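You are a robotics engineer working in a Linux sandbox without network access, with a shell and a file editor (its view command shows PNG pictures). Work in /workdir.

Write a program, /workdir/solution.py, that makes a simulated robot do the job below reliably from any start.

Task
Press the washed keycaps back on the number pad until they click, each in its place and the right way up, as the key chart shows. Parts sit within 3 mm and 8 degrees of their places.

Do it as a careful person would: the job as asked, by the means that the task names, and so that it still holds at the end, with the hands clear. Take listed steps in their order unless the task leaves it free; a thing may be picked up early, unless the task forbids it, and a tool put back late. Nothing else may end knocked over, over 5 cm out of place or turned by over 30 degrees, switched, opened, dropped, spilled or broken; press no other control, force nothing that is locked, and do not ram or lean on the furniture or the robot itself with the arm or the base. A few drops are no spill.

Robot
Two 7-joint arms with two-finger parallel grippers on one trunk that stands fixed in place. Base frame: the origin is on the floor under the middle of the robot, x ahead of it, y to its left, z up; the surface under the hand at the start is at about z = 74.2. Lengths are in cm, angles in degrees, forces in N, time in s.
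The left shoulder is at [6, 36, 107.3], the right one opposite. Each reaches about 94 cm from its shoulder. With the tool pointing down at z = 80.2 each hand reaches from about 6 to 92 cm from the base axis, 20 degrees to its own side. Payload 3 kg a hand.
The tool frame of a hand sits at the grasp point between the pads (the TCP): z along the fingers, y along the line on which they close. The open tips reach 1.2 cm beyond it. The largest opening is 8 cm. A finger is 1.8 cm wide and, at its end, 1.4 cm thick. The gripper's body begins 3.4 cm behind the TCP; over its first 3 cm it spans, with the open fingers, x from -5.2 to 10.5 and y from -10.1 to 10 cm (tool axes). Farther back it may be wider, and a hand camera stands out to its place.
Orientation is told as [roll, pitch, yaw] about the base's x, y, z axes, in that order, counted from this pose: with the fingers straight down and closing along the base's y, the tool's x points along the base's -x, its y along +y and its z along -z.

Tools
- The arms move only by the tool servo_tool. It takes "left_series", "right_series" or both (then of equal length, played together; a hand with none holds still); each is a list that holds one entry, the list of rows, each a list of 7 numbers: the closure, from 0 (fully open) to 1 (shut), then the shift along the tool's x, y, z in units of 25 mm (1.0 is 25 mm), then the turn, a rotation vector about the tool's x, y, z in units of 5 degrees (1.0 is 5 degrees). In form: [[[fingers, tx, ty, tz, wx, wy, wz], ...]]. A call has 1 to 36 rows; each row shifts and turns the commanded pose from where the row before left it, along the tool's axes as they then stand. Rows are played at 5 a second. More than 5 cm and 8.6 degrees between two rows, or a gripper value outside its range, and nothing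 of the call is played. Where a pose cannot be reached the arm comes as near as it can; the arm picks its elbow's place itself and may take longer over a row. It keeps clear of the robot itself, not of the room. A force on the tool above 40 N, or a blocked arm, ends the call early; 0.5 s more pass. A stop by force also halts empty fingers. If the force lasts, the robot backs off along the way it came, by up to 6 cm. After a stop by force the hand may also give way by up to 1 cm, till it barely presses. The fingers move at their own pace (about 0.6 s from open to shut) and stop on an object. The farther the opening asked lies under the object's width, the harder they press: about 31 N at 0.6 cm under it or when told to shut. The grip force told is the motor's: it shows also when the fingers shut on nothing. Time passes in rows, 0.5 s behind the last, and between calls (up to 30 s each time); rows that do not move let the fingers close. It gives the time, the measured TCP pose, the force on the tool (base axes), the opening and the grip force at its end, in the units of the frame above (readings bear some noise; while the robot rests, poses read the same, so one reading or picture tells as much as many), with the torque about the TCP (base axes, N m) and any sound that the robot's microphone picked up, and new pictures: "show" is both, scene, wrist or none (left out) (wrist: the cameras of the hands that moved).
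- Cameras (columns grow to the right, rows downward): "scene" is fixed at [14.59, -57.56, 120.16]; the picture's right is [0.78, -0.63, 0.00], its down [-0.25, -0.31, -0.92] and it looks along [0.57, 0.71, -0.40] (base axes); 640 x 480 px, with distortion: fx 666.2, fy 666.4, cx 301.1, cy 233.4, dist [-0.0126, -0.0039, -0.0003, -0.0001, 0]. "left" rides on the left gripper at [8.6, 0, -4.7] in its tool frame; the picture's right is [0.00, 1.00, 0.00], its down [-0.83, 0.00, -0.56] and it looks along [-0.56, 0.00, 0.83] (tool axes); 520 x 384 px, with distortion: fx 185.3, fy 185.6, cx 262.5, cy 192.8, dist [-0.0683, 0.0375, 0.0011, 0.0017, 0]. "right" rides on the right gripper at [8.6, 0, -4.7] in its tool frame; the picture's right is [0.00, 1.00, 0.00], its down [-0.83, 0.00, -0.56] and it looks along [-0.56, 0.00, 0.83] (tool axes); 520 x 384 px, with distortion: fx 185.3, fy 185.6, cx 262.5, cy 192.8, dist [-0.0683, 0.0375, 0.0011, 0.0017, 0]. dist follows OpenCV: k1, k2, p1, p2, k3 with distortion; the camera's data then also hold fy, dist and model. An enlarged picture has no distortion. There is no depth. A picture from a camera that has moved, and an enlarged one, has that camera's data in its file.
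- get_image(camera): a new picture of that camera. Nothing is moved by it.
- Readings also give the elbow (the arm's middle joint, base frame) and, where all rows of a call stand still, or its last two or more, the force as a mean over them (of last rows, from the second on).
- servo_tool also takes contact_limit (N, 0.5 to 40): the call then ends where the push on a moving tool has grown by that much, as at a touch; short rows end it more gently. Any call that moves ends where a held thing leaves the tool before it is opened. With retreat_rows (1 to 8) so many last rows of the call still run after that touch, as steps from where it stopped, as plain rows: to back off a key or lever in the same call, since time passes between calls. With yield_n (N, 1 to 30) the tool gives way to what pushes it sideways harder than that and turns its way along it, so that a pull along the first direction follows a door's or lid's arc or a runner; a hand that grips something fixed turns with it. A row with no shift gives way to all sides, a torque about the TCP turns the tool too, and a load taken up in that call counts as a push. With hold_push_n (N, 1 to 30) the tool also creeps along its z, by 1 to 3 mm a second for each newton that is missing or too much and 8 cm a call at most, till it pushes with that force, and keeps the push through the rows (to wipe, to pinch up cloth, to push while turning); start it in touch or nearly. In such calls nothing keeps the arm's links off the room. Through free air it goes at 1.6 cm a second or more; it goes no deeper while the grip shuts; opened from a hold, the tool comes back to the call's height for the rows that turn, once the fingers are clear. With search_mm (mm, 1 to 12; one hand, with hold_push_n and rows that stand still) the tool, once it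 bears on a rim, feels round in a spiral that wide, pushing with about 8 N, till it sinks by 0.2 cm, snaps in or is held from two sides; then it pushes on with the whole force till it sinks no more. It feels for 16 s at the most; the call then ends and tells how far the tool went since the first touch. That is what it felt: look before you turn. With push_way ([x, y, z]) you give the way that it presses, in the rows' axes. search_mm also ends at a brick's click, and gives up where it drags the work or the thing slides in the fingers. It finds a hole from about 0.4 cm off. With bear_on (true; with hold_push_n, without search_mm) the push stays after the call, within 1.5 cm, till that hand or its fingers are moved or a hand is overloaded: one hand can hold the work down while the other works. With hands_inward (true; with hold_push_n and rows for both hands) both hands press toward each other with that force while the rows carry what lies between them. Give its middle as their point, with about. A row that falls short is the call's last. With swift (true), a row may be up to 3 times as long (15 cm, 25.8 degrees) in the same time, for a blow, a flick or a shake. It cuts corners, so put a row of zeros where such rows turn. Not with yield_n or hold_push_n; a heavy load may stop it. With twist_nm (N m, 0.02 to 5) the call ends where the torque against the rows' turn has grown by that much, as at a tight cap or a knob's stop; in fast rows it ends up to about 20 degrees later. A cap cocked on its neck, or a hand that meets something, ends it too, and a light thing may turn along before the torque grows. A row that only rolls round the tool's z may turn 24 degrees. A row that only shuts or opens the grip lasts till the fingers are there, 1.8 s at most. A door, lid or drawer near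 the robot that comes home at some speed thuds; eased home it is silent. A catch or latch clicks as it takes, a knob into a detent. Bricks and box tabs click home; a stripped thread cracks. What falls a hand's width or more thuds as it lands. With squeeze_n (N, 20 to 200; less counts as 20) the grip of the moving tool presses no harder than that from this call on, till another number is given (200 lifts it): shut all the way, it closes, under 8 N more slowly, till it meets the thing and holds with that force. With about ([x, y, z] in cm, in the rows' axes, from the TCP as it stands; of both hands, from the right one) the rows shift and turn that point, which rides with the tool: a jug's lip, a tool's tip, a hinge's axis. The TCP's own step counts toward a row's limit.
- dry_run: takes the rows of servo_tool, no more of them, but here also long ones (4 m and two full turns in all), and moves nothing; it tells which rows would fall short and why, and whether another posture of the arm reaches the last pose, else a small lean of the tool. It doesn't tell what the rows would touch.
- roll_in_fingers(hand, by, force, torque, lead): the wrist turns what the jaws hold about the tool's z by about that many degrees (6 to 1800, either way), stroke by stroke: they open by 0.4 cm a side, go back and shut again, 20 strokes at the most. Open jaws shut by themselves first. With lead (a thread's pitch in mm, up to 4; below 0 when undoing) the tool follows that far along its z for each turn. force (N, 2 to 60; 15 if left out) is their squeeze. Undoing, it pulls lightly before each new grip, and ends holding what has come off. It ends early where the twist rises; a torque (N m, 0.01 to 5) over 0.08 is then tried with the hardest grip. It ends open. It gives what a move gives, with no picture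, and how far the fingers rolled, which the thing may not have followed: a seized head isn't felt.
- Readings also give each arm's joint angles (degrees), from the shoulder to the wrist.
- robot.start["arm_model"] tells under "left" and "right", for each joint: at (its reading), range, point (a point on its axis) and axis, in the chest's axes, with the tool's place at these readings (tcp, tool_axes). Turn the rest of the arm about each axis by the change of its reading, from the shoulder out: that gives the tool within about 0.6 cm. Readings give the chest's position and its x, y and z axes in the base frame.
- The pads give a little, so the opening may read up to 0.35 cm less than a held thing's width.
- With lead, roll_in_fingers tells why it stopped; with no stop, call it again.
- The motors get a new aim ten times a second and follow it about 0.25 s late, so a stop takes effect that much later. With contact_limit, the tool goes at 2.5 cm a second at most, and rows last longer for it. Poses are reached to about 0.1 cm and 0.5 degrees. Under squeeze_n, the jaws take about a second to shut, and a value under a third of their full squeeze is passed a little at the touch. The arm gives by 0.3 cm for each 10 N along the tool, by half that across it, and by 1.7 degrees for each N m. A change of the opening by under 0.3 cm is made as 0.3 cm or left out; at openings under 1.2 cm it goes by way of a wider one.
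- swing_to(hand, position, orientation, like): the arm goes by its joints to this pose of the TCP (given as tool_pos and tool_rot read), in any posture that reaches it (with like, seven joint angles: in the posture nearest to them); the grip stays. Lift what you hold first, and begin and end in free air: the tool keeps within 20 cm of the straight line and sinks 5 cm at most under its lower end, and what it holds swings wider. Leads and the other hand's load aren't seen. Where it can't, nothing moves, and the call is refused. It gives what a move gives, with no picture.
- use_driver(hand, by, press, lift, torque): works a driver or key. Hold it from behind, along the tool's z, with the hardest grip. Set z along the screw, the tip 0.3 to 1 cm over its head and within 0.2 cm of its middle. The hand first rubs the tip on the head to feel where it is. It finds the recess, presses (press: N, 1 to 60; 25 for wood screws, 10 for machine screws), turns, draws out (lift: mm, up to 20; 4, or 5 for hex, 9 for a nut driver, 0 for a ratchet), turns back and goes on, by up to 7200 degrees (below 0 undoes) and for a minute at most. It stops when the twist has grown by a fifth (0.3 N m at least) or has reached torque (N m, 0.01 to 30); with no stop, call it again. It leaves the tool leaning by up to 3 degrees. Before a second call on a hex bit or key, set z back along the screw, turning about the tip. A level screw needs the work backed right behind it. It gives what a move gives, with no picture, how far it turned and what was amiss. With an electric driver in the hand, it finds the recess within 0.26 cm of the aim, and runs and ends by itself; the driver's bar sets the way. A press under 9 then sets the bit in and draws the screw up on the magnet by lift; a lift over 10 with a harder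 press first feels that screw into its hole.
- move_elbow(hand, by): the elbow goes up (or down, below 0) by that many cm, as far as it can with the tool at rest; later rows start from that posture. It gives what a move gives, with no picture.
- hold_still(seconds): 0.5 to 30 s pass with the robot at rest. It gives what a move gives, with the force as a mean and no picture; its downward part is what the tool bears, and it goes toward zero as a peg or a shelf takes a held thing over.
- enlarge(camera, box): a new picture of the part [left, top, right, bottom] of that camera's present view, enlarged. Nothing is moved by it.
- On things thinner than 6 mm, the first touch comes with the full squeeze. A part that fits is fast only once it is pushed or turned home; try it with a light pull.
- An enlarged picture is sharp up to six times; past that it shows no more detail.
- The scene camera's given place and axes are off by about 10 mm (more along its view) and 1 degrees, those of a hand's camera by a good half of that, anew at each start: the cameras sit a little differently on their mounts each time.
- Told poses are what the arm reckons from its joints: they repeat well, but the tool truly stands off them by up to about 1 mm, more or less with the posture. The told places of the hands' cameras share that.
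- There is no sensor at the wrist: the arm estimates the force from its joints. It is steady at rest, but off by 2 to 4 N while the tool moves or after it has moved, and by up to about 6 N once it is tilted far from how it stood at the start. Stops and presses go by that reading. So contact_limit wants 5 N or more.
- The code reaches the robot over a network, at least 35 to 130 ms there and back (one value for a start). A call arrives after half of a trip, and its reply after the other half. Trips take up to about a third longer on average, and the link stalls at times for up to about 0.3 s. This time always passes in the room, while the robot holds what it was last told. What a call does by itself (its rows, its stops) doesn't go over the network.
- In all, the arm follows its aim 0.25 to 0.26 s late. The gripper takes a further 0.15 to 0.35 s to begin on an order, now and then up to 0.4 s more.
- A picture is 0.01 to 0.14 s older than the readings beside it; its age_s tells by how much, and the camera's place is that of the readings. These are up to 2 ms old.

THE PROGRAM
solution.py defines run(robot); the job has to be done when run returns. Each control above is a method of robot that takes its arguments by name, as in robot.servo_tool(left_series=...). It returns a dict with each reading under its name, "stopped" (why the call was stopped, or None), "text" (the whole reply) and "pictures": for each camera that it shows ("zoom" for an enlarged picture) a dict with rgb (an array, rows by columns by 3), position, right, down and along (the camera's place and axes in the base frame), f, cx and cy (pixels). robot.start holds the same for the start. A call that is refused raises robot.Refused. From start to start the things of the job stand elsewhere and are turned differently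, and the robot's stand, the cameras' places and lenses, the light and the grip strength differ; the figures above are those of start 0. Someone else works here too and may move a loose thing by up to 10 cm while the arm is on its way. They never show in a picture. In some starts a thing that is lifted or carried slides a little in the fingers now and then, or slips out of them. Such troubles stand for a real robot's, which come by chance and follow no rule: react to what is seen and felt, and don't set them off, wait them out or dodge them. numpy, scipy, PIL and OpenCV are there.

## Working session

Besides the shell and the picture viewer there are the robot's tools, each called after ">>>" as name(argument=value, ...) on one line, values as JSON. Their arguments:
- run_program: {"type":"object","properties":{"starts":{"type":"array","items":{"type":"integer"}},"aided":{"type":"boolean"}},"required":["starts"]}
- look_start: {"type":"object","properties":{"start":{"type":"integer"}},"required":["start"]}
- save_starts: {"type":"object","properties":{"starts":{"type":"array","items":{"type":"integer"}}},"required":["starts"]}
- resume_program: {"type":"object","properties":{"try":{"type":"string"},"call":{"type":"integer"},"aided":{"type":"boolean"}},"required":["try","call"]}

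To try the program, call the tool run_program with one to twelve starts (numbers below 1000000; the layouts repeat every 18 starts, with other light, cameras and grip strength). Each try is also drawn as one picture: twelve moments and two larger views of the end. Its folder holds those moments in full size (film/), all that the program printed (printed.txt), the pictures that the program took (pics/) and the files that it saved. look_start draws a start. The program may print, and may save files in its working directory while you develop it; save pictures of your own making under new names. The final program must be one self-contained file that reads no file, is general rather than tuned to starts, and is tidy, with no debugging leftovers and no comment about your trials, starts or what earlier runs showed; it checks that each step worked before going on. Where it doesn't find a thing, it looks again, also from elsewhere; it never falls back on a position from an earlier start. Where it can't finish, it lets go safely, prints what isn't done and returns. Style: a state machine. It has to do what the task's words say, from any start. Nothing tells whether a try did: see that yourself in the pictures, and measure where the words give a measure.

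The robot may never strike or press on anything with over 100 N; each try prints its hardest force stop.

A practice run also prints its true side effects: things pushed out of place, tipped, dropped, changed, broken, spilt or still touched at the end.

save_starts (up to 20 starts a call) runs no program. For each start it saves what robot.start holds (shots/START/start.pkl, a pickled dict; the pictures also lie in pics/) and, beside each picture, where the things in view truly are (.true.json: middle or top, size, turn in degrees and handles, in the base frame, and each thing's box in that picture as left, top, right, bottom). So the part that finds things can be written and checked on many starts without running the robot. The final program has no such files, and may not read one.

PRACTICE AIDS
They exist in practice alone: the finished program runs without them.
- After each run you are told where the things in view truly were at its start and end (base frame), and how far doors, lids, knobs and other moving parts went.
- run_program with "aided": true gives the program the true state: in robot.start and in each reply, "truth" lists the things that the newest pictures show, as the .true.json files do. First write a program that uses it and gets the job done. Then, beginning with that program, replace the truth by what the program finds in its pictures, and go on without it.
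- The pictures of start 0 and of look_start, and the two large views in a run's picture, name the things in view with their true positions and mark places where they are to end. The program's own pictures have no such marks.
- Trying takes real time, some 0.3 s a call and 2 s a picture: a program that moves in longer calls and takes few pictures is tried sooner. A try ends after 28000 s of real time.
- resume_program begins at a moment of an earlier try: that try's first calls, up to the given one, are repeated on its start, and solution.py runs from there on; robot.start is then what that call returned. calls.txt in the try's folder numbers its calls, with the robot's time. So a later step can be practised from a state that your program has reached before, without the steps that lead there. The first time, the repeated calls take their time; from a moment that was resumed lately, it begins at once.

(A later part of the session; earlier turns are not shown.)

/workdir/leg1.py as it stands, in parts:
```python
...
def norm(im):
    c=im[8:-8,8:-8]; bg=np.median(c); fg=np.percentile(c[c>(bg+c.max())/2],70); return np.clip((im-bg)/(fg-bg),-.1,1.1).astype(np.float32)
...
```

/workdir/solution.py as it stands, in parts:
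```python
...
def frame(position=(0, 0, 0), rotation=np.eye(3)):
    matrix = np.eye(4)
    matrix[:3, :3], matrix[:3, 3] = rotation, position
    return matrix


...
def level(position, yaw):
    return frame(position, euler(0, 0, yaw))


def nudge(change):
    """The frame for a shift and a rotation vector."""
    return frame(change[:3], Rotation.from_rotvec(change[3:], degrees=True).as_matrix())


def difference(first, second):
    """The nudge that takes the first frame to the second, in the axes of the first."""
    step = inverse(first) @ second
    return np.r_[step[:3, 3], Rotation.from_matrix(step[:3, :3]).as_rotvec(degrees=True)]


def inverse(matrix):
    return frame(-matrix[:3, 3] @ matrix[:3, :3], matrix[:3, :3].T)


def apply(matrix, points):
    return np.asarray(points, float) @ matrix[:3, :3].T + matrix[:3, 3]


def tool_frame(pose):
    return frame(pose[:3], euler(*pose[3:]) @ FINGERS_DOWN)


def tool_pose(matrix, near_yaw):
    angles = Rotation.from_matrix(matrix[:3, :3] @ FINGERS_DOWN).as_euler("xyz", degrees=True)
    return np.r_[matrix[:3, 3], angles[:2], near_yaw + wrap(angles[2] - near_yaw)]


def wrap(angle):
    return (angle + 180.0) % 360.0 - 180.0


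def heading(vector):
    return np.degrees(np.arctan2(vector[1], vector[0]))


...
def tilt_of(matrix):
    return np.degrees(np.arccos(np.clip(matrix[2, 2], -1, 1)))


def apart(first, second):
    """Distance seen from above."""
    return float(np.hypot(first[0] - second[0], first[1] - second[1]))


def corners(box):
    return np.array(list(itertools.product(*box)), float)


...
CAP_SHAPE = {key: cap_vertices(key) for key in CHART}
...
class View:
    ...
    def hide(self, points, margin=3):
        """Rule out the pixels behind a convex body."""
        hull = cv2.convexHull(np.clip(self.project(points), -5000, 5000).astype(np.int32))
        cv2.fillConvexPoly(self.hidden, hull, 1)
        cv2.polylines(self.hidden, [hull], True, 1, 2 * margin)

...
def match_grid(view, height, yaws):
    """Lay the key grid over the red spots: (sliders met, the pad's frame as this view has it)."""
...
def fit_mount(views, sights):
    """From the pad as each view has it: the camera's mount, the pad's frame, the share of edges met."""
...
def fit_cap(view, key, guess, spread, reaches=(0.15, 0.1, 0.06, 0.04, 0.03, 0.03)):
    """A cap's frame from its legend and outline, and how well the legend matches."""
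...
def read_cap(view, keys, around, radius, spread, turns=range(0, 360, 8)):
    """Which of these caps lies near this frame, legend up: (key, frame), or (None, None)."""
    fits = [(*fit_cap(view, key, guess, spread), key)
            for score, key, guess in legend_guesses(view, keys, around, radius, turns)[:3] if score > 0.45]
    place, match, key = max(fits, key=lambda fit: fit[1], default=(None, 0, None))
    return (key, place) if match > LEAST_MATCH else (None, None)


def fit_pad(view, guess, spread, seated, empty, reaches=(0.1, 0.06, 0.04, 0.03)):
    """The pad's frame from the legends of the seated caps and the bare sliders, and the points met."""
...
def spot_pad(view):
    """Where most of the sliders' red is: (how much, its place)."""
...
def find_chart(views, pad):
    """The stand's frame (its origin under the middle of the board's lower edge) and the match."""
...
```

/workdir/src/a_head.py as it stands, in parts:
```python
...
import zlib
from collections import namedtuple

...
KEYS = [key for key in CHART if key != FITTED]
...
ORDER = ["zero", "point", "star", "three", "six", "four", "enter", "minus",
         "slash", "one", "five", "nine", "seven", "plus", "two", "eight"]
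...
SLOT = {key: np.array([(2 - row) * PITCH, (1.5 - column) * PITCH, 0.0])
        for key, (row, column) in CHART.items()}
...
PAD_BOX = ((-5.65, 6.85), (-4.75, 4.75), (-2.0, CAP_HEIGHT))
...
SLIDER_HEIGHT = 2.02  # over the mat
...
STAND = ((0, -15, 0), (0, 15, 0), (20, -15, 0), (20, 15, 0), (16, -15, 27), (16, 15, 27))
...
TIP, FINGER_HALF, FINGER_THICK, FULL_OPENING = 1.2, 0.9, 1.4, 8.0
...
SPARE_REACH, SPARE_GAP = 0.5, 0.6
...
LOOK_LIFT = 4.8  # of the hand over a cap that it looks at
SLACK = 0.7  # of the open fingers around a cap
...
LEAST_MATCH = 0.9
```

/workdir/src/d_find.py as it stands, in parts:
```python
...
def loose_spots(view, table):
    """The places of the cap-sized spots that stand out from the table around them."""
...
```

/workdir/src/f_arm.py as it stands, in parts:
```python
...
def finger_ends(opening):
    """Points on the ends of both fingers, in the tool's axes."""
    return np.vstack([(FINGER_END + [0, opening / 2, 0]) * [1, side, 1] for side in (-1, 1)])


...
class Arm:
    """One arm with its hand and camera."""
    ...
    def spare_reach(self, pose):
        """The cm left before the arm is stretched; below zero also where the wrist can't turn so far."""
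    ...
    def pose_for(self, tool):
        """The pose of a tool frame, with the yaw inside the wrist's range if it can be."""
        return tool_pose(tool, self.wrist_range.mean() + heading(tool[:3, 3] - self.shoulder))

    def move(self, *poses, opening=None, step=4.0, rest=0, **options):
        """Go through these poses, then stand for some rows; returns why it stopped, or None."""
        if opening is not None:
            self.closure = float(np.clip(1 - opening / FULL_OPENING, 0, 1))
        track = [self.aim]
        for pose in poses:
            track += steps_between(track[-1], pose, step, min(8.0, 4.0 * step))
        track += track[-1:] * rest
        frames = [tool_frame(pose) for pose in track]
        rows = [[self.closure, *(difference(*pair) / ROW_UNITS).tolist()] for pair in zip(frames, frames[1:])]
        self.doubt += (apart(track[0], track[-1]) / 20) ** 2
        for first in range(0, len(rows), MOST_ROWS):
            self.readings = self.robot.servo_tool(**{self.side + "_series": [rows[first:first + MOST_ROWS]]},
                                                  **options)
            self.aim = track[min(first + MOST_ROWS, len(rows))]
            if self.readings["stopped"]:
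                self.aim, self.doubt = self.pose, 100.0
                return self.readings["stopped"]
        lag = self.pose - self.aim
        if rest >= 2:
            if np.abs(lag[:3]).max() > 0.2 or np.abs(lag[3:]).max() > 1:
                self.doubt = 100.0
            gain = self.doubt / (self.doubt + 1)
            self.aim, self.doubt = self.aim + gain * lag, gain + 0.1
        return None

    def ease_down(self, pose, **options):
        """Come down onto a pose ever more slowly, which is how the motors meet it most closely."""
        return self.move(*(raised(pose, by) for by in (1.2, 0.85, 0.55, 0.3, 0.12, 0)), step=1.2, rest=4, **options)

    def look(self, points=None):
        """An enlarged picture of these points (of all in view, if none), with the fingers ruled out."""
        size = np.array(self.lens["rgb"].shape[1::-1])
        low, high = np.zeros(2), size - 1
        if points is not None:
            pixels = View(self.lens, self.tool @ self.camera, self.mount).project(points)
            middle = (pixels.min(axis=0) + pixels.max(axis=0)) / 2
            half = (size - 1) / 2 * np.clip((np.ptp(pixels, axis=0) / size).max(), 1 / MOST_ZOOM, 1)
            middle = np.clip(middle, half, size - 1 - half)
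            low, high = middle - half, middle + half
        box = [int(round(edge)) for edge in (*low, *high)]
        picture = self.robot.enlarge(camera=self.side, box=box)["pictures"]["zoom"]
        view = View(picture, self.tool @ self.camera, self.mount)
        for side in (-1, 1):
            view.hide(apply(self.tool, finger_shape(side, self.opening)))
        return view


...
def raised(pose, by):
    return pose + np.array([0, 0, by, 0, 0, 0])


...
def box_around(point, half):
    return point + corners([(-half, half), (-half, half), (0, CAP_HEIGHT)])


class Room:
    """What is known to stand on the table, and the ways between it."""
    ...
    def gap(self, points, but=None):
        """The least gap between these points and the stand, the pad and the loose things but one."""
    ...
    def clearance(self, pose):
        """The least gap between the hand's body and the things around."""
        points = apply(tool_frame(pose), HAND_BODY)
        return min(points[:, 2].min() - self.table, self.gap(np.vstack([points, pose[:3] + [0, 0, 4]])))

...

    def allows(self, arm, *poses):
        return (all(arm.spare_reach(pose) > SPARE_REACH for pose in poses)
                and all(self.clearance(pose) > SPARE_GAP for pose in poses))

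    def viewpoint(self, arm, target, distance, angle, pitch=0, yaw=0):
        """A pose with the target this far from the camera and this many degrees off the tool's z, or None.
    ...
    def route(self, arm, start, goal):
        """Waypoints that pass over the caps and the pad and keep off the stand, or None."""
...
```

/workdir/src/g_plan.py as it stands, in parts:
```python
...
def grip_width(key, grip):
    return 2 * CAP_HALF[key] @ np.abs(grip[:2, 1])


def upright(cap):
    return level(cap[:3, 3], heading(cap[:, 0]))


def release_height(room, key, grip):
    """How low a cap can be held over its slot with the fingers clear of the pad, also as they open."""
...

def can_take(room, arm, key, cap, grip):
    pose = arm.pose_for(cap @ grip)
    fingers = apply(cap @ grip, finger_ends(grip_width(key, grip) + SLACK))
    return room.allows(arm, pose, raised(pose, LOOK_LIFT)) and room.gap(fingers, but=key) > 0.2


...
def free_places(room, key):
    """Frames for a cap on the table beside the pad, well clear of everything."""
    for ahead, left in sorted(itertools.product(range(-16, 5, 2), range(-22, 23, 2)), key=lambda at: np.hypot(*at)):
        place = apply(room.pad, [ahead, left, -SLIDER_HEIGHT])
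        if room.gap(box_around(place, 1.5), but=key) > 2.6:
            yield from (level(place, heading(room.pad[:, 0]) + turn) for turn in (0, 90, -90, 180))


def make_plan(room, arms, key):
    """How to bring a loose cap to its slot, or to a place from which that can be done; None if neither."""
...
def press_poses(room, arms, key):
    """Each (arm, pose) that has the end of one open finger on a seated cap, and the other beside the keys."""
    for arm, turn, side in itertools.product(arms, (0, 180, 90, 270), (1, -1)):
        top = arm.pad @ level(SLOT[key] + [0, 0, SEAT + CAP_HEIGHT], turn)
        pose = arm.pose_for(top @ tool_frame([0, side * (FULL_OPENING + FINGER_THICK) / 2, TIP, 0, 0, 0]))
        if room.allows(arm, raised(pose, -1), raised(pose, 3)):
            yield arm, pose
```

```bash
cd /workdir && cat > src/h_job.py <<'EOF'


# ---------------------------------------------------------------- the job

# Distance, angle off the tool's z, pitch and yaw.
CALIBRATION_VIEWS = ((16, 34, 0, 0), (14, 5, 0, 0), (15, 25, 0, 75), (13, 45, 0, 75), (14, 20, 20, 0),
                     (15, 25, 0, -75), (13, 45, 0, -75), (14, 30, -20, 0), (22, 40, -25, 0))
SWEEP = ((58, 22), (82, 24), (82, -22), (58, -20), (58, 0), (84, 0), (76, 44), (76, -42), (44, 30), (44, -30))
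PRESS_FORCES = (16, 23, 30)
MOST_TRIES = 8


class Job:
    """The state machine: each state is a method that returns the next one, or None at the end."""

    def __init__(self, robot):
        self.arms = [Arm(robot, side) for side in ("left", "right")]
        self.arm = self.arms[0]  # the one at work; the other is parked
        self.room = Room()
        self.plan = None
        self.held = None  # the cap's frame in the tool's axes
        self.tries = Counter()
        self.firmness = 0  # the first of PRESS_FORCES that is worth trying

    def run(self):
        state = self.find_pad
        while state is not None:
            note('>', state.__name__, self.plan and self.plan.key)  #DBG
            state = state()

    # ---- moving and looking

    def park(self, arm):
        pose = np.array([56, 48 * arm.outward, 98, 0, 0, 0])
        arm.move(*self.room.route(arm, arm.aim, pose) or [raised(arm.aim, 10), pose], opening=FULL_OPENING, rest=1)

    def go(self, arm, pose, opening=None):
        """Bring a hand to a pose by a free way; tells whether it is there."""
        way = None if pose is None else self.room.route(arm, arm.aim, pose)
        if way is None:
            note('  no way', arm.side, arm.aim, pose) if pose is not None else 0  #DBG
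            return False
        if arm is not self.arm:
            self.park(self.arm)
            self.arm = arm
        stopped = arm.move(*way, opening=opening, rest=2)
        if stopped or np.abs(arm.pose - pose).max() > 1: note('  go', arm.side, pose, arm.pose - pose, stopped)  #DBG
        return not stopped and np.linalg.norm(arm.pose[:3] - pose[:3]) < 1

    def lift(self, by, **options):
        return self.arm.move(raised(self.arm.aim, by), step=1.2, rest=2, **options)

    def visit(self, target, *sight):
        """Bring a camera to look at a place; tells whether one could."""
        arms = sorted(self.arms, key=lambda arm: apart(arm.shoulder, target) - 4 * (arm is self.arm))
        return any(self.go(arm, self.room.viewpoint(arm, target, *sight), FULL_OPENING) for arm in arms)

    def missing(self):
        return [key for key in ORDER if key not in self.room.seated and key not in self.room.loose]

    def read_at(self, place, likely=None):
        """Read the cap at a place on the table and note where it lies; returns its key or None."""
        room = self.room
        view = self.arm.look(box_around(place, 2.6))
        around, spread = level(place, 0), [0.3, 0.3, 0.3, 3, 3, 5]
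        key = None
        if likely is not None:
            key, cap = read_cap(view, [likely], upright(room.loose[likely]), 1.0, spread, range(-16, 17, 8))
        if key is None:
            key, cap = read_cap(view, set(KEYS) - room.seated, around, 1.5, spread)
        note('  read', key, place, truth_error(key, cap))  #DBG
        room.loose = {other: at for other, at in room.loose.items() if apart(at[:, 3], place) > 1.2}
        if key is not None:
            room.loose[key] = cap
            room.spots = [spot for spot in room.spots if apart(spot, cap[:, 3]) > 2]
        return key

    def scan(self, target):
        """Look over the table around a place and read the caps that are new there."""
        if not self.visit(np.r_[target[:2], self.room.table], 27, 20):
            return
        room, view = self.room, self.arm.look()
        view.hide(apply(room.pad, corners(PAD_BOX)), 1)
        view.hide(apply(room.stand, STAND))
        eye = view.pose[:3, 3]
        for spot in loose_spots(view, room.table):
            slant = apart(spot, eye) / (eye[2] - room.table)
            if slant > 1.6 or any(apart(spot, cap[:, 3]) < 1.2 for cap in room.loose.values()):
                continue
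            if slant > 1.1 or self.read_at(spot) is None:
                room.spots = [spot] + [other for other in room.spots if apart(spot, other) > 2]

    def examine(self, place):
        """Read the cap at a place from close by, and from another side if need be."""
        for yaw in (0, 70, -70):
            if self.visit(place, 14, 20, 0, yaw) and (key := self.read_at(place)) is not None:
                return key
        return None

    def look_at_slot(self, key):
        """A picture of the keys around a slot."""
        box = np.clip(SLOT[key] + corners([(-4, 4), (-4, 4), (0, 1.2)]), [-4.7, -3.8, 0], [4.7, 3.8, 2])
        return self.arm.look(apply(self.arm.pad, np.vstack([box, box_around(SLOT[key] + [0, 0, 3], 1.2)])
                                   if self.held is not None and self.held_height() > 2 else box))

    def held_height(self):
        return (inverse(self.arm.pad) @ self.arm.tool @ self.held)[2, 3]

    def follow_pad(self, view, spread, reaches, without=None):
        """Put right the working arm's idea of the pad from a picture; tells whether it showed enough."""
        empty = [key for key in KEYS if key not in self.room.seated and key != without]
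        pad, met = fit_pad(view, self.arm.pad, spread, self.room.seated, empty, reaches)
        note('  pad', met, difference(self.arm.pad, pad))  #DBG
        if met >= 40:
            self.arm.pad = pad
        return met >= 40

    def follow_cap(self, view):
        """Put right how the cap sits in the fingers from a picture; tells whether it was made out."""
        key, expected = self.plan.key, self.arm.tool @ self.held
        cap, match = fit_cap(view, key, expected, [0.1, 0.1, 0.1, 2, 2, 2], (0.1, 0.06, 0.04, 0.03, 0.03))
        if match < LEAST_MATCH:
            cap = read_cap(view, [key], expected, 0.8, [0.3, 0.3, 0.3, 10, 10, 10], range(-32, 33, 8))[1]
            note('  held sought', round(match, 2), cap is not None)  #DBG
            if cap is None:
                return False
        change = difference(expected, cap)
        note('  held', round(match, 2), change)  #DBG
        slid = np.abs(change[:3]).max() > 0.05 or np.abs(change[3:]).max() > 2
        self.held = self.held @ nudge(change * (1 if slid else 0.6))
        return True

    # ---- states: getting to know the table

    def find_pad(self):
        for arm in self.arms:
            self.park(arm)
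        for arm, y in zip(self.arms[::-1] * 2, (-5, 5, -28, 28)):
            if not self.go(arm, np.array([50, y, 97, 0, -25, 0])):
                continue
            wide = arm.look()
            place = spot_pad(wide)[1]
            met, pad = match_grid(arm.look(box_around(place - [0, 0, 0.6], 7)), place[2], np.arange(-60, 61, 3))
            if met >= 10:
                pad = level(pad[:3, 3], heading(pad[:, 0]))
                stand, match = find_chart([wide], pad)
                note('  pad', met, pad[:3, 3], heading(pad[:, 0]), 'chart', stand[:3, 3], heading(stand[:, 0]), match)  #DBG
                if match > 0.5:
                    self.room.pad, self.room.stand = pad, stand
                    return self.calibrate
        print("The pad and its chart weren't found.")
        return self.finish

    def calibrate(self):
        """Find how each camera sits on its hand, from pictures of the pad."""
        room, wide = self.room, []
        for arm in sorted(self.arms, key=lambda arm: -apart(arm.shoulder, room.pad[:, 3])):
            views, sights = [], []
            for sight in CALIBRATION_VIEWS:
                if self.go(arm, room.viewpoint(arm, room.pad[:3, 3], *sight)):
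                    view = arm.look(apply(room.pad, corners([(-5.5, 5.5), (-4.5, 4.5), (0, 0)])))
                    met, pad = match_grid(view, room.pad[2, 3], heading(room.pad[:, 0]) + np.arange(-6, 7, 3))
                    if met >= 8:
                        views.append(view)
                        sights.append(pad)
            mount, pad, share = fit_mount(views, sights) if len(views) >= 3 else (None, None, 0)
            note('  mount', arm.side, len(views), round(share, 2), mount is not None and (difference(np.eye(4), mount), pad[:3, 3], heading(pad[:, 0])))  #DBG
            if share < 0.5:
                self.tries["calibrate"] += 1
                print(f"The {arm.side} camera didn't get a good enough look at the pad.")
                return self.find_pad if self.tries["calibrate"] < 3 else self.finish
            arm.mount, arm.pad, room.pad, room.table = mount, pad, pad, pad[2, 3] - SLIDER_HEIGHT
            if self.go(arm, np.array([52, pad[1, 3] + 6 * arm.outward, 97, 0, -25, 0])):
                wide.append(arm.look())
        stand, match = find_chart(wide, room.pad)
        note('  chart', stand[:3, 3], heading(stand[:, 0]), match)  #DBG
        if match > 0.5:
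            room.stand = stand
        return self.survey

    def survey(self):
        """Look the table over until all caps are known."""
        for target in SWEEP[:4]:
            if self.missing():
                self.scan(np.array(target))
        for target in SWEEP[4:]:
            for spot in list(self.room.spots):
                if self.missing() and self.tries[tuple(np.round(spot[:2] / 2))] < 1:
                    self.tries[tuple(np.round(spot[:2] / 2))] += 1
                    self.examine(spot)
            if self.missing():
                self.scan(np.array(target))
        note('  missing', self.missing(), 'spots', self.room.spots)  #DBG
        return self.choose

    # ---- states: one cap

    def choose(self):
        self.held = None
        for key in ORDER:
            if key in self.room.loose and self.tries[key] < MOST_TRIES:
                self.plan = make_plan(self.room, self.arms, key)
                if self.plan is not None:
                    note('==', key, self.plan.arm.side, tool_pose(self.plan.grip, 90), self.plan.rest is not None and self.plan.rest[:2, 3])  #DBG
                    self.tries[key] += 1
                    return self.approach
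        if self.missing() and self.tries["survey"] < 2:
            self.tries["survey"] += 1
            return self.survey
        return self.finish

    def approach(self):
        """Stand over the cap and see that it still lies there."""
        key, arm, grip, _ = self.plan
        cap = upright(self.room.loose[key])
        if not self.go(arm, raised(arm.pose_for(cap @ grip), LOOK_LIFT), grip_width(key, grip) + SLACK):
            return self.choose
        if self.read_at(cap[:3, 3], key) != key and self.examine(cap[:3, 3]) != key:
            self.room.loose.pop(key, None)
            self.scan(cap[:3, 3])
            return self.choose if key in self.room.loose else self.survey
        return self.grasp if can_take(self.room, arm, key, upright(self.room.loose[key]), grip, 0.3) else self.choose

    def grasp(self):
        key, arm, grip, rest = self.plan
        cap = upright(self.room.loose[key])
        pose = arm.pose_for(cap @ grip)
        if np.abs(raised(pose, LOOK_LIFT) - arm.aim).max() > 1:
            if not self.go(arm, raised(pose, LOOK_LIFT), grip_width(key, grip) + SLACK):
                return self.choose
        stopped = arm.move(raised(pose, 1.8), step=1.5) or arm.ease_down(pose, contact_limit=8)
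        note('  down', stopped, arm.pose - pose)  #DBG
        if arm.pose[2] > pose[2] + 0.15:
            self.lift(LOOK_LIFT)
            self.scan(cap[:3, 3])
            return self.choose
        arm.move(opening=0, rest=4)
        self.held = inverse(arm.tool) @ cap
        closed = arm.opening
        stopped = self.lift(3)
        note('  grip', closed, arm.opening, stopped)  #DBG
        if stopped or arm.opening < 1.3:
            return self.dropped
        del self.room.loose[key]
        seen = self.follow_cap(arm.look(apply(arm.tool @ self.held, CAP_SHAPE[key] * 1.4)))
        note('  hold', tool_pose(inverse(self.held), 90))  #DBG
        return self.carry if rest is None and seen else self.set_down

    def set_down(self):
        """Put the cap on a free place of the table."""
        key, arm, _, rest = self.plan
        room, grip = self.room, inverse(self.held)
        for place in itertools.chain([] if rest is None else [rest], free_places(room, key)):
            pose = arm.pose_for(place @ grip)
            lowest = apply(tool_frame(pose), finger_ends(arm.opening + SLACK))[:, 2].min()
            pose = raised(pose, max(0.08, room.table + 0.1 - lowest))
            if can_take(room, arm, key, place, grip, 0.3) and room.route(arm, arm.aim, raised(pose, 1.8)):
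                if not self.go(arm, raised(pose, 1.8)):
                    return self.dropped
                arm.ease_down(pose, contact_limit=8)
                arm.move(opening=arm.opening + SLACK, rest=4)
                room.loose[key] = place
                self.lift(LOOK_LIFT)
                self.read_at(place[:3, 3], key)
                return self.choose
        return self.finish

    def slot_pose(self, height):
        return self.arm.pose_for(self.arm.pad @ frame(SLOT[self.plan.key] + [0, 0, height]) @ inverse(self.held))

    def carry(self):
        """Bring the cap over its slot and look at both."""
        key, arm = self.plan[:2]
        if not self.room.allows(arm, self.slot_pose(3.2)):
            return self.set_down
        if not self.go(arm, self.slot_pose(3.2)):
            return self.dropped if arm.opening < 1.3 else self.set_down
        view = self.look_at_slot(key)
        if not self.follow_cap(view):
            return self.dropped if arm.opening < 1.3 else self.set_down
        view.hide(apply(arm.tool @ self.held, CAP_SHAPE[key]))
        if not self.follow_pad(view, [0.1, 0.1, 0.1, 0.1, 0.1, 0.2], (0.15, 0.1, 0.06, 0.04, 0.03)):
            return self.set_down
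        return self.align

    def align(self):
        """Lower the cap until it is right over its stem."""
        key, arm = self.plan[:2]
        for attempt in range(8):
            height = release_height(self.room, key, inverse(self.held))
            pose = self.slot_pose(height)
            if height > 1.2 or not self.room.allows(arm, pose):
                break
            stopped = arm.ease_down(pose)
            if arm.opening < 1.3:
                return self.dropped
            view = self.look_at_slot(key)
            if stopped or not self.follow_cap(view):
                break
            view.hide(apply(arm.tool @ self.held, CAP_SHAPE[key]))
            self.follow_pad(view, [0.03, 0.03, 0.03, 0.02, 0.02, 0.05], (0.05, 0.04, 0.03))
            miss = difference(arm.pad @ frame(SLOT[key] + [0, 0, height]), arm.tool @ self.held)
            note('  MISS', round(height, 2), miss)  #DBG
            if np.hypot(*miss[:2]) < 0.05 + 0.005 * attempt and abs(miss[2]) < 0.1 and np.abs(miss[3:]).max() < 2:
                return self.release
        self.lift(3)
        return self.set_down

    def release(self):
        self.arm.move(opening=self.arm.opening + SLACK, rest=4)
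        self.held = None
        self.lift(LOOK_LIFT)
        return self.inspect

    def inspect(self):
        """See how the cap lies on its stem."""
        key, arm = self.plan[:2]
        view = self.look_at_slot(key)
        self.follow_pad(view, [0.05, 0.05, 0.05, 0.05, 0.05, 0.1], (0.06, 0.04, 0.03), without=key)
        slot = arm.pad @ frame(SLOT[key])
        cap = read_cap(view, [key], slot @ frame([0, 0, 0.1]), 1.0, [0.3, 0.3, 0.2, 10, 10, 10], range(-16, 17, 8))[1]
        lie = None if cap is None else difference(slot, cap)
        note('  LIE', lie)  #DBG
        if cap is not None and np.hypot(*lie[:2]) < 0.2 and lie[2] < 0.3 and np.abs(lie[3:]).max() < 8:
            return self.press
        return self.finish

    def press(self):
        """Press the cap with one finger until it snaps."""
        key, room = self.plan.key, self.room
        options = sorted(press_poses(room, self.arms, key),
                         key=lambda option: (option[0] is not self.arm, abs(option[1][5] - self.arm.aim[5]) // 45,
                                             apart(option[1], option[0].shoulder)))
        for arm, pose in options:
            if not self.go(arm, raised(pose, 1.2), FULL_OPENING):
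                continue
            for firmness in range(self.firmness, len(PRESS_FORCES)):
                stopped = arm.press(pose, PRESS_FORCES[firmness])
                note('  PRESS', PRESS_FORCES[firmness], stopped, heard(arm.readings), arm.pose - pose)  #DBG
                if "snap" in arm.readings["text"]:
                    self.firmness = firmness
                    room.seated.add(key)
                    return self.choose
            break
        return self.finish

    def dropped(self):
        note('  DROPPED', self.arm.pose, self.arm.readings['stopped'])  #DBG
        key = self.plan.key
        self.room.loose.pop(key, None)
        self.held = None
        self.lift(3, opening=FULL_OPENING)
        self.scan(self.arm.pose[:3])
        return self.choose if key in self.room.loose else self.survey

    def finish(self):
        self.lift(3)
        self.park(self.arm)
        left = [key for key in KEYS if key not in self.room.seated]
        print("Not pressed on: " + ", ".join(left) if left else "All keycaps are pressed on.")


def run(robot):
    robot = Tap(robot)  #DBG
    Job(robot).run()
EOF
python3 - <<'EOF'
s=open('/workdir/src/f_arm.py').read()
s=s.replace('''    def look(self, points=None):''','''    def press(self, pose, force):
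        """From above, push down past a pose until the force has grown by this much, and draw back."""
        self.move(raised(pose, 0.5), rest=2)
        return self.move(raised(pose, -3.0), step=0.2, contact_limit=force, back_off=2.4)

    def look(self, points=None):''')
s=s.replace('''    def move(self, *poses, opening=None, step=4.0, rest=0, **options):''','''    def move(self, *poses, opening=None, step=4.0, rest=0, back_off=0.0, **options):''')
s=s.replace('''        track += track[-1:] * rest
''','''        track += track[-1:] * rest
        if back_off:
            track += [raised(track[-1], back_off * share) for share in (0.5, 1, 1)]
            options["retreat_rows"] = 3
''')
s=s.replace('''        picture = self.robot.enlarge(camera=self.side, box=box)["pictures"]["zoom"]
''','''        picture = self.robot.enlarge(camera=self.side, box=box)["pictures"]["zoom"]
        keep(self, picture)  #DBG
''')
open('/workdir/src/f_arm.py','w').write(s)
s=open('/workdir/src/g_plan.py').read()
s=s.replace('''def can_take(room, arm, key, cap, grip):
    pose = arm.pose_for(cap @ grip)
    fingers = apply(cap @ grip, finger_ends(grip_width(key, grip) + SLACK))
    return room.allows(arm, pose, raised(pose, LOOK_LIFT)) and room.gap(fingers, but=key) > 0.2
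''','''def can_take(room, arm, key, cap, grip, leeway=0.0):
    pose = arm.pose_for(cap @ grip)
    return (room.allows(arm, pose, raised(pose, LOOK_LIFT), leeway=leeway)
            and room.gap(apply(cap @ grip, finger_ends(grip_width(key, grip) + SLACK)), but=key) > 0.3 - leeway / 2)
''')
open('/workdir/src/g_plan.py','w').write(s)
s=open('/workdir/src/f_arm.py').read()
s=s.replace('''    def allows(self, arm, *poses):
        return (all(arm.spare_reach(pose) > SPARE_REACH for pose in poses)
                and all(self.clearance(pose) > SPARE_GAP for pose in poses))
''','''    def allows(self, arm, *poses, leeway=0.0):
        return (all(arm.spare_reach(pose) > SPARE_REACH - leeway for pose in poses)
                and all(self.clearance(pose) > SPARE_GAP - leeway for pose in poses))
''')
open('/workdir/src/f_arm.py','w').write(s)
s=open('/workdir/src/a_head.py').read()
s=s.replace("from collections import namedtuple","from collections import Counter, namedtuple")
open('/workdir/src/a_head.py','w').write(s)
EOF
sed -i 's/if not self.room.allows(arm, self.slot_pose(3.2)):/if not self.room.allows(arm, self.slot_pose(3.2), leeway=0.3):/; s/if height > 1.2 or not self.room.allows(arm, pose):/if height > 1.2 or not self.room.allows(arm, pose, leeway=0.3):/' src/h_job.py
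cat > dbg.py <<'EOF'


import pickle, sys, re, time
np.set_printoptions(suppress=True,linewidth=200,precision=2,sign=' ')
DBG=dict(truth={},calls=0,job=None,clock=0)
class Tap:
    def __init__(s,robot): s.r=robot; s.start=robot.start; s.Refused=robot.Refused; s.upd(robot.start)
    def upd(s,r):
        for t in r.get('truth') or []: DBG['truth'][t['name'].split()[0]]=t
        DBG['clock']=r.get('clock',DBG['clock'])
    def __getattr__(s,name):
        def call(**k):
            DBG['calls']+=1; r=getattr(s.r,name)(**k); s.upd(r)
            if name!='enlarge' and (h:=heard(r)) and sys._getframe(2).f_code.co_name!='press': note('  heard',h)
            return r
        return call
def heard(r): return re.findall(r'heard[^\n]*',r['text'])
LOG=open('log.txt','w',buffering=1)
def note(*a): print(f"{DBG['calls']:3d}",*a,file=LOG)
def truth_error(key,cap):
    t=DBG['truth'].get(key)
    if t is None or cap is None: return ''
    return 'err',apply(cap,[0,0,.6])-t['centre'],round(wrap(heading(cap[:,0])+90-t['yaw']),1),round(tilt_of(cap)),t['tilt']
def keep(arm,picture):
    f=sys._getframe(2); names=[]; job=None
    while f is not None:
        if type(f.f_locals.get('self')).__name__ in('Job','Exp'): job=f.f_locals['self']; names.append(f.f_code.co_name)
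        f=f.f_back
    d={k:v for k,v in picture.items() if k!='rgb'}
    d.update(hand=arm.side,tool=arm.tool,camera=arm.camera,mount=arm.mount,opening=arm.opening,pad=arm.pad,names=names,truth=dict(DBG['truth']),
             held=job.held,key=job.plan and job.plan.key,seated=set(job.room.seated),loose=dict(job.room.loose),stand=job.room.stand,table=job.room.table)
    with open('looks.pkl','ab') as o: pickle.dump((DBG['calls'],d),o)
EOF
cat > mk.sh <<'EOF'
# usage: mk.sh [experiment.py] -> solution.py with debugging; mk.sh final -> clean
if [ "$1" = final ]; then cat src/*.py | grep -v '#DBG$' > solution.py; else cat src/*.py dbg.py $1 > solution.py; fi
python3 -c "import ast;ast.parse(open('solution.py').read())" && wc -l solution.py
EOF
sh mk.sh; python3 -m pyflakes solution.py 2>&1 | head
```

```text
1361 solution.py
python3.13: No module named pyflakes
```

>>> run_program(starts=[12], aided=true)

```text
start 12: the program ran to its end; ended at 475 s after 317 calls; force stops 0; side effects: none; picture: runs/013_start12/film.png
truly, at the start (base frame, cm): slash keycap middle [66.6, 16.8, 74.8], turned 138.0 degrees; star keycap middle [63.2, 12.2, 74.8], turned 98.0 degrees; minus keycap middle [50.4, 7.2, 74.6], turned -114.0 degrees; seven keycap middle [56.7, -0.6, 74.8], turned 129.0 degrees; eight keycap middle [64.9, 23.2, 74.8], turned -78.0 degrees; nine keycap middle [58.9, -26.6, 74.8], turned 82.0 degrees; plus keycap middle [54.2, 17.9, 74.8], turned 93.0 degrees; four keycap middle [62.9, 37.4, 74.8], turned 117.0 degrees; five keycap middle [47.7, 24.5, 74.6], turned -145.0 degrees; six keycap middle [70.5, -27.6, 74.8], turned 102.0 degrees; one keycap middle [74.1, -8.8, 74.8], turned 72.0 degrees; two keycap middle [59.4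, 23.2, 74.8], turned -113.0 degrees; three keycap middle [48.9, -11.8, 74.6], turned 79.0 degrees; enter keycap middle [72.6, -18.6, 74.8], turned -158.0 degrees; zero keycap middle [62.9, -17.0, 74.8], turned 141.0 degrees; point keycap middle [60.2, -8.9, 74.8], turned 172.0 degrees
truly, at the end (base frame, cm): slash keycap middle [66.6, 16.8, 74.8], turned 138.0 degrees; star keycap middle [71.7, 2.1, 76.8], turned 89.0 degrees; minus keycap middle [71.7, 0.2, 76.9], turned 91.0 degrees; seven keycap middle [56.7, -0.6, 74.8], turned 129.0 degrees; eight keycap middle [64.9, 23.2, 74.8], turned -78.0 degrees; nine keycap middle [58.9, -26.6, 74.8], turned 82.0 degrees; plus keycap middle [54.2, 17.9, 74.8], turned 93.0 degrees; four keycap middle [67.9, 5.9, 76.8], turned 86.0 degrees; five keycap middle [47.7, 24.5, 74.6], turned -145.0 degrees; six keycap middle [67.9, 2.1, 76.8], turned 91.0 degrees; one keycap middle [74.1, -8.8, 74.8], turned 72.0 degrees; two keycap middle [59.4, 23.2, 74.8], turned -113.0 degrees; three keycap middle [66.0, 2.1, 76.8], turned 92.0 degrees; enter keycap middle [67.9, -7.0, 74.8], turned 90.0 degrees; zero keycap middle [64.1, 4.9, 76.8], turned 90.0 degrees; point keycap middle [64.1, 2.1, 76.8], turned 90.0 degrees
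Not pressed on: slash, minus, seven, eight, nine, plus, five, one, two, enter
```

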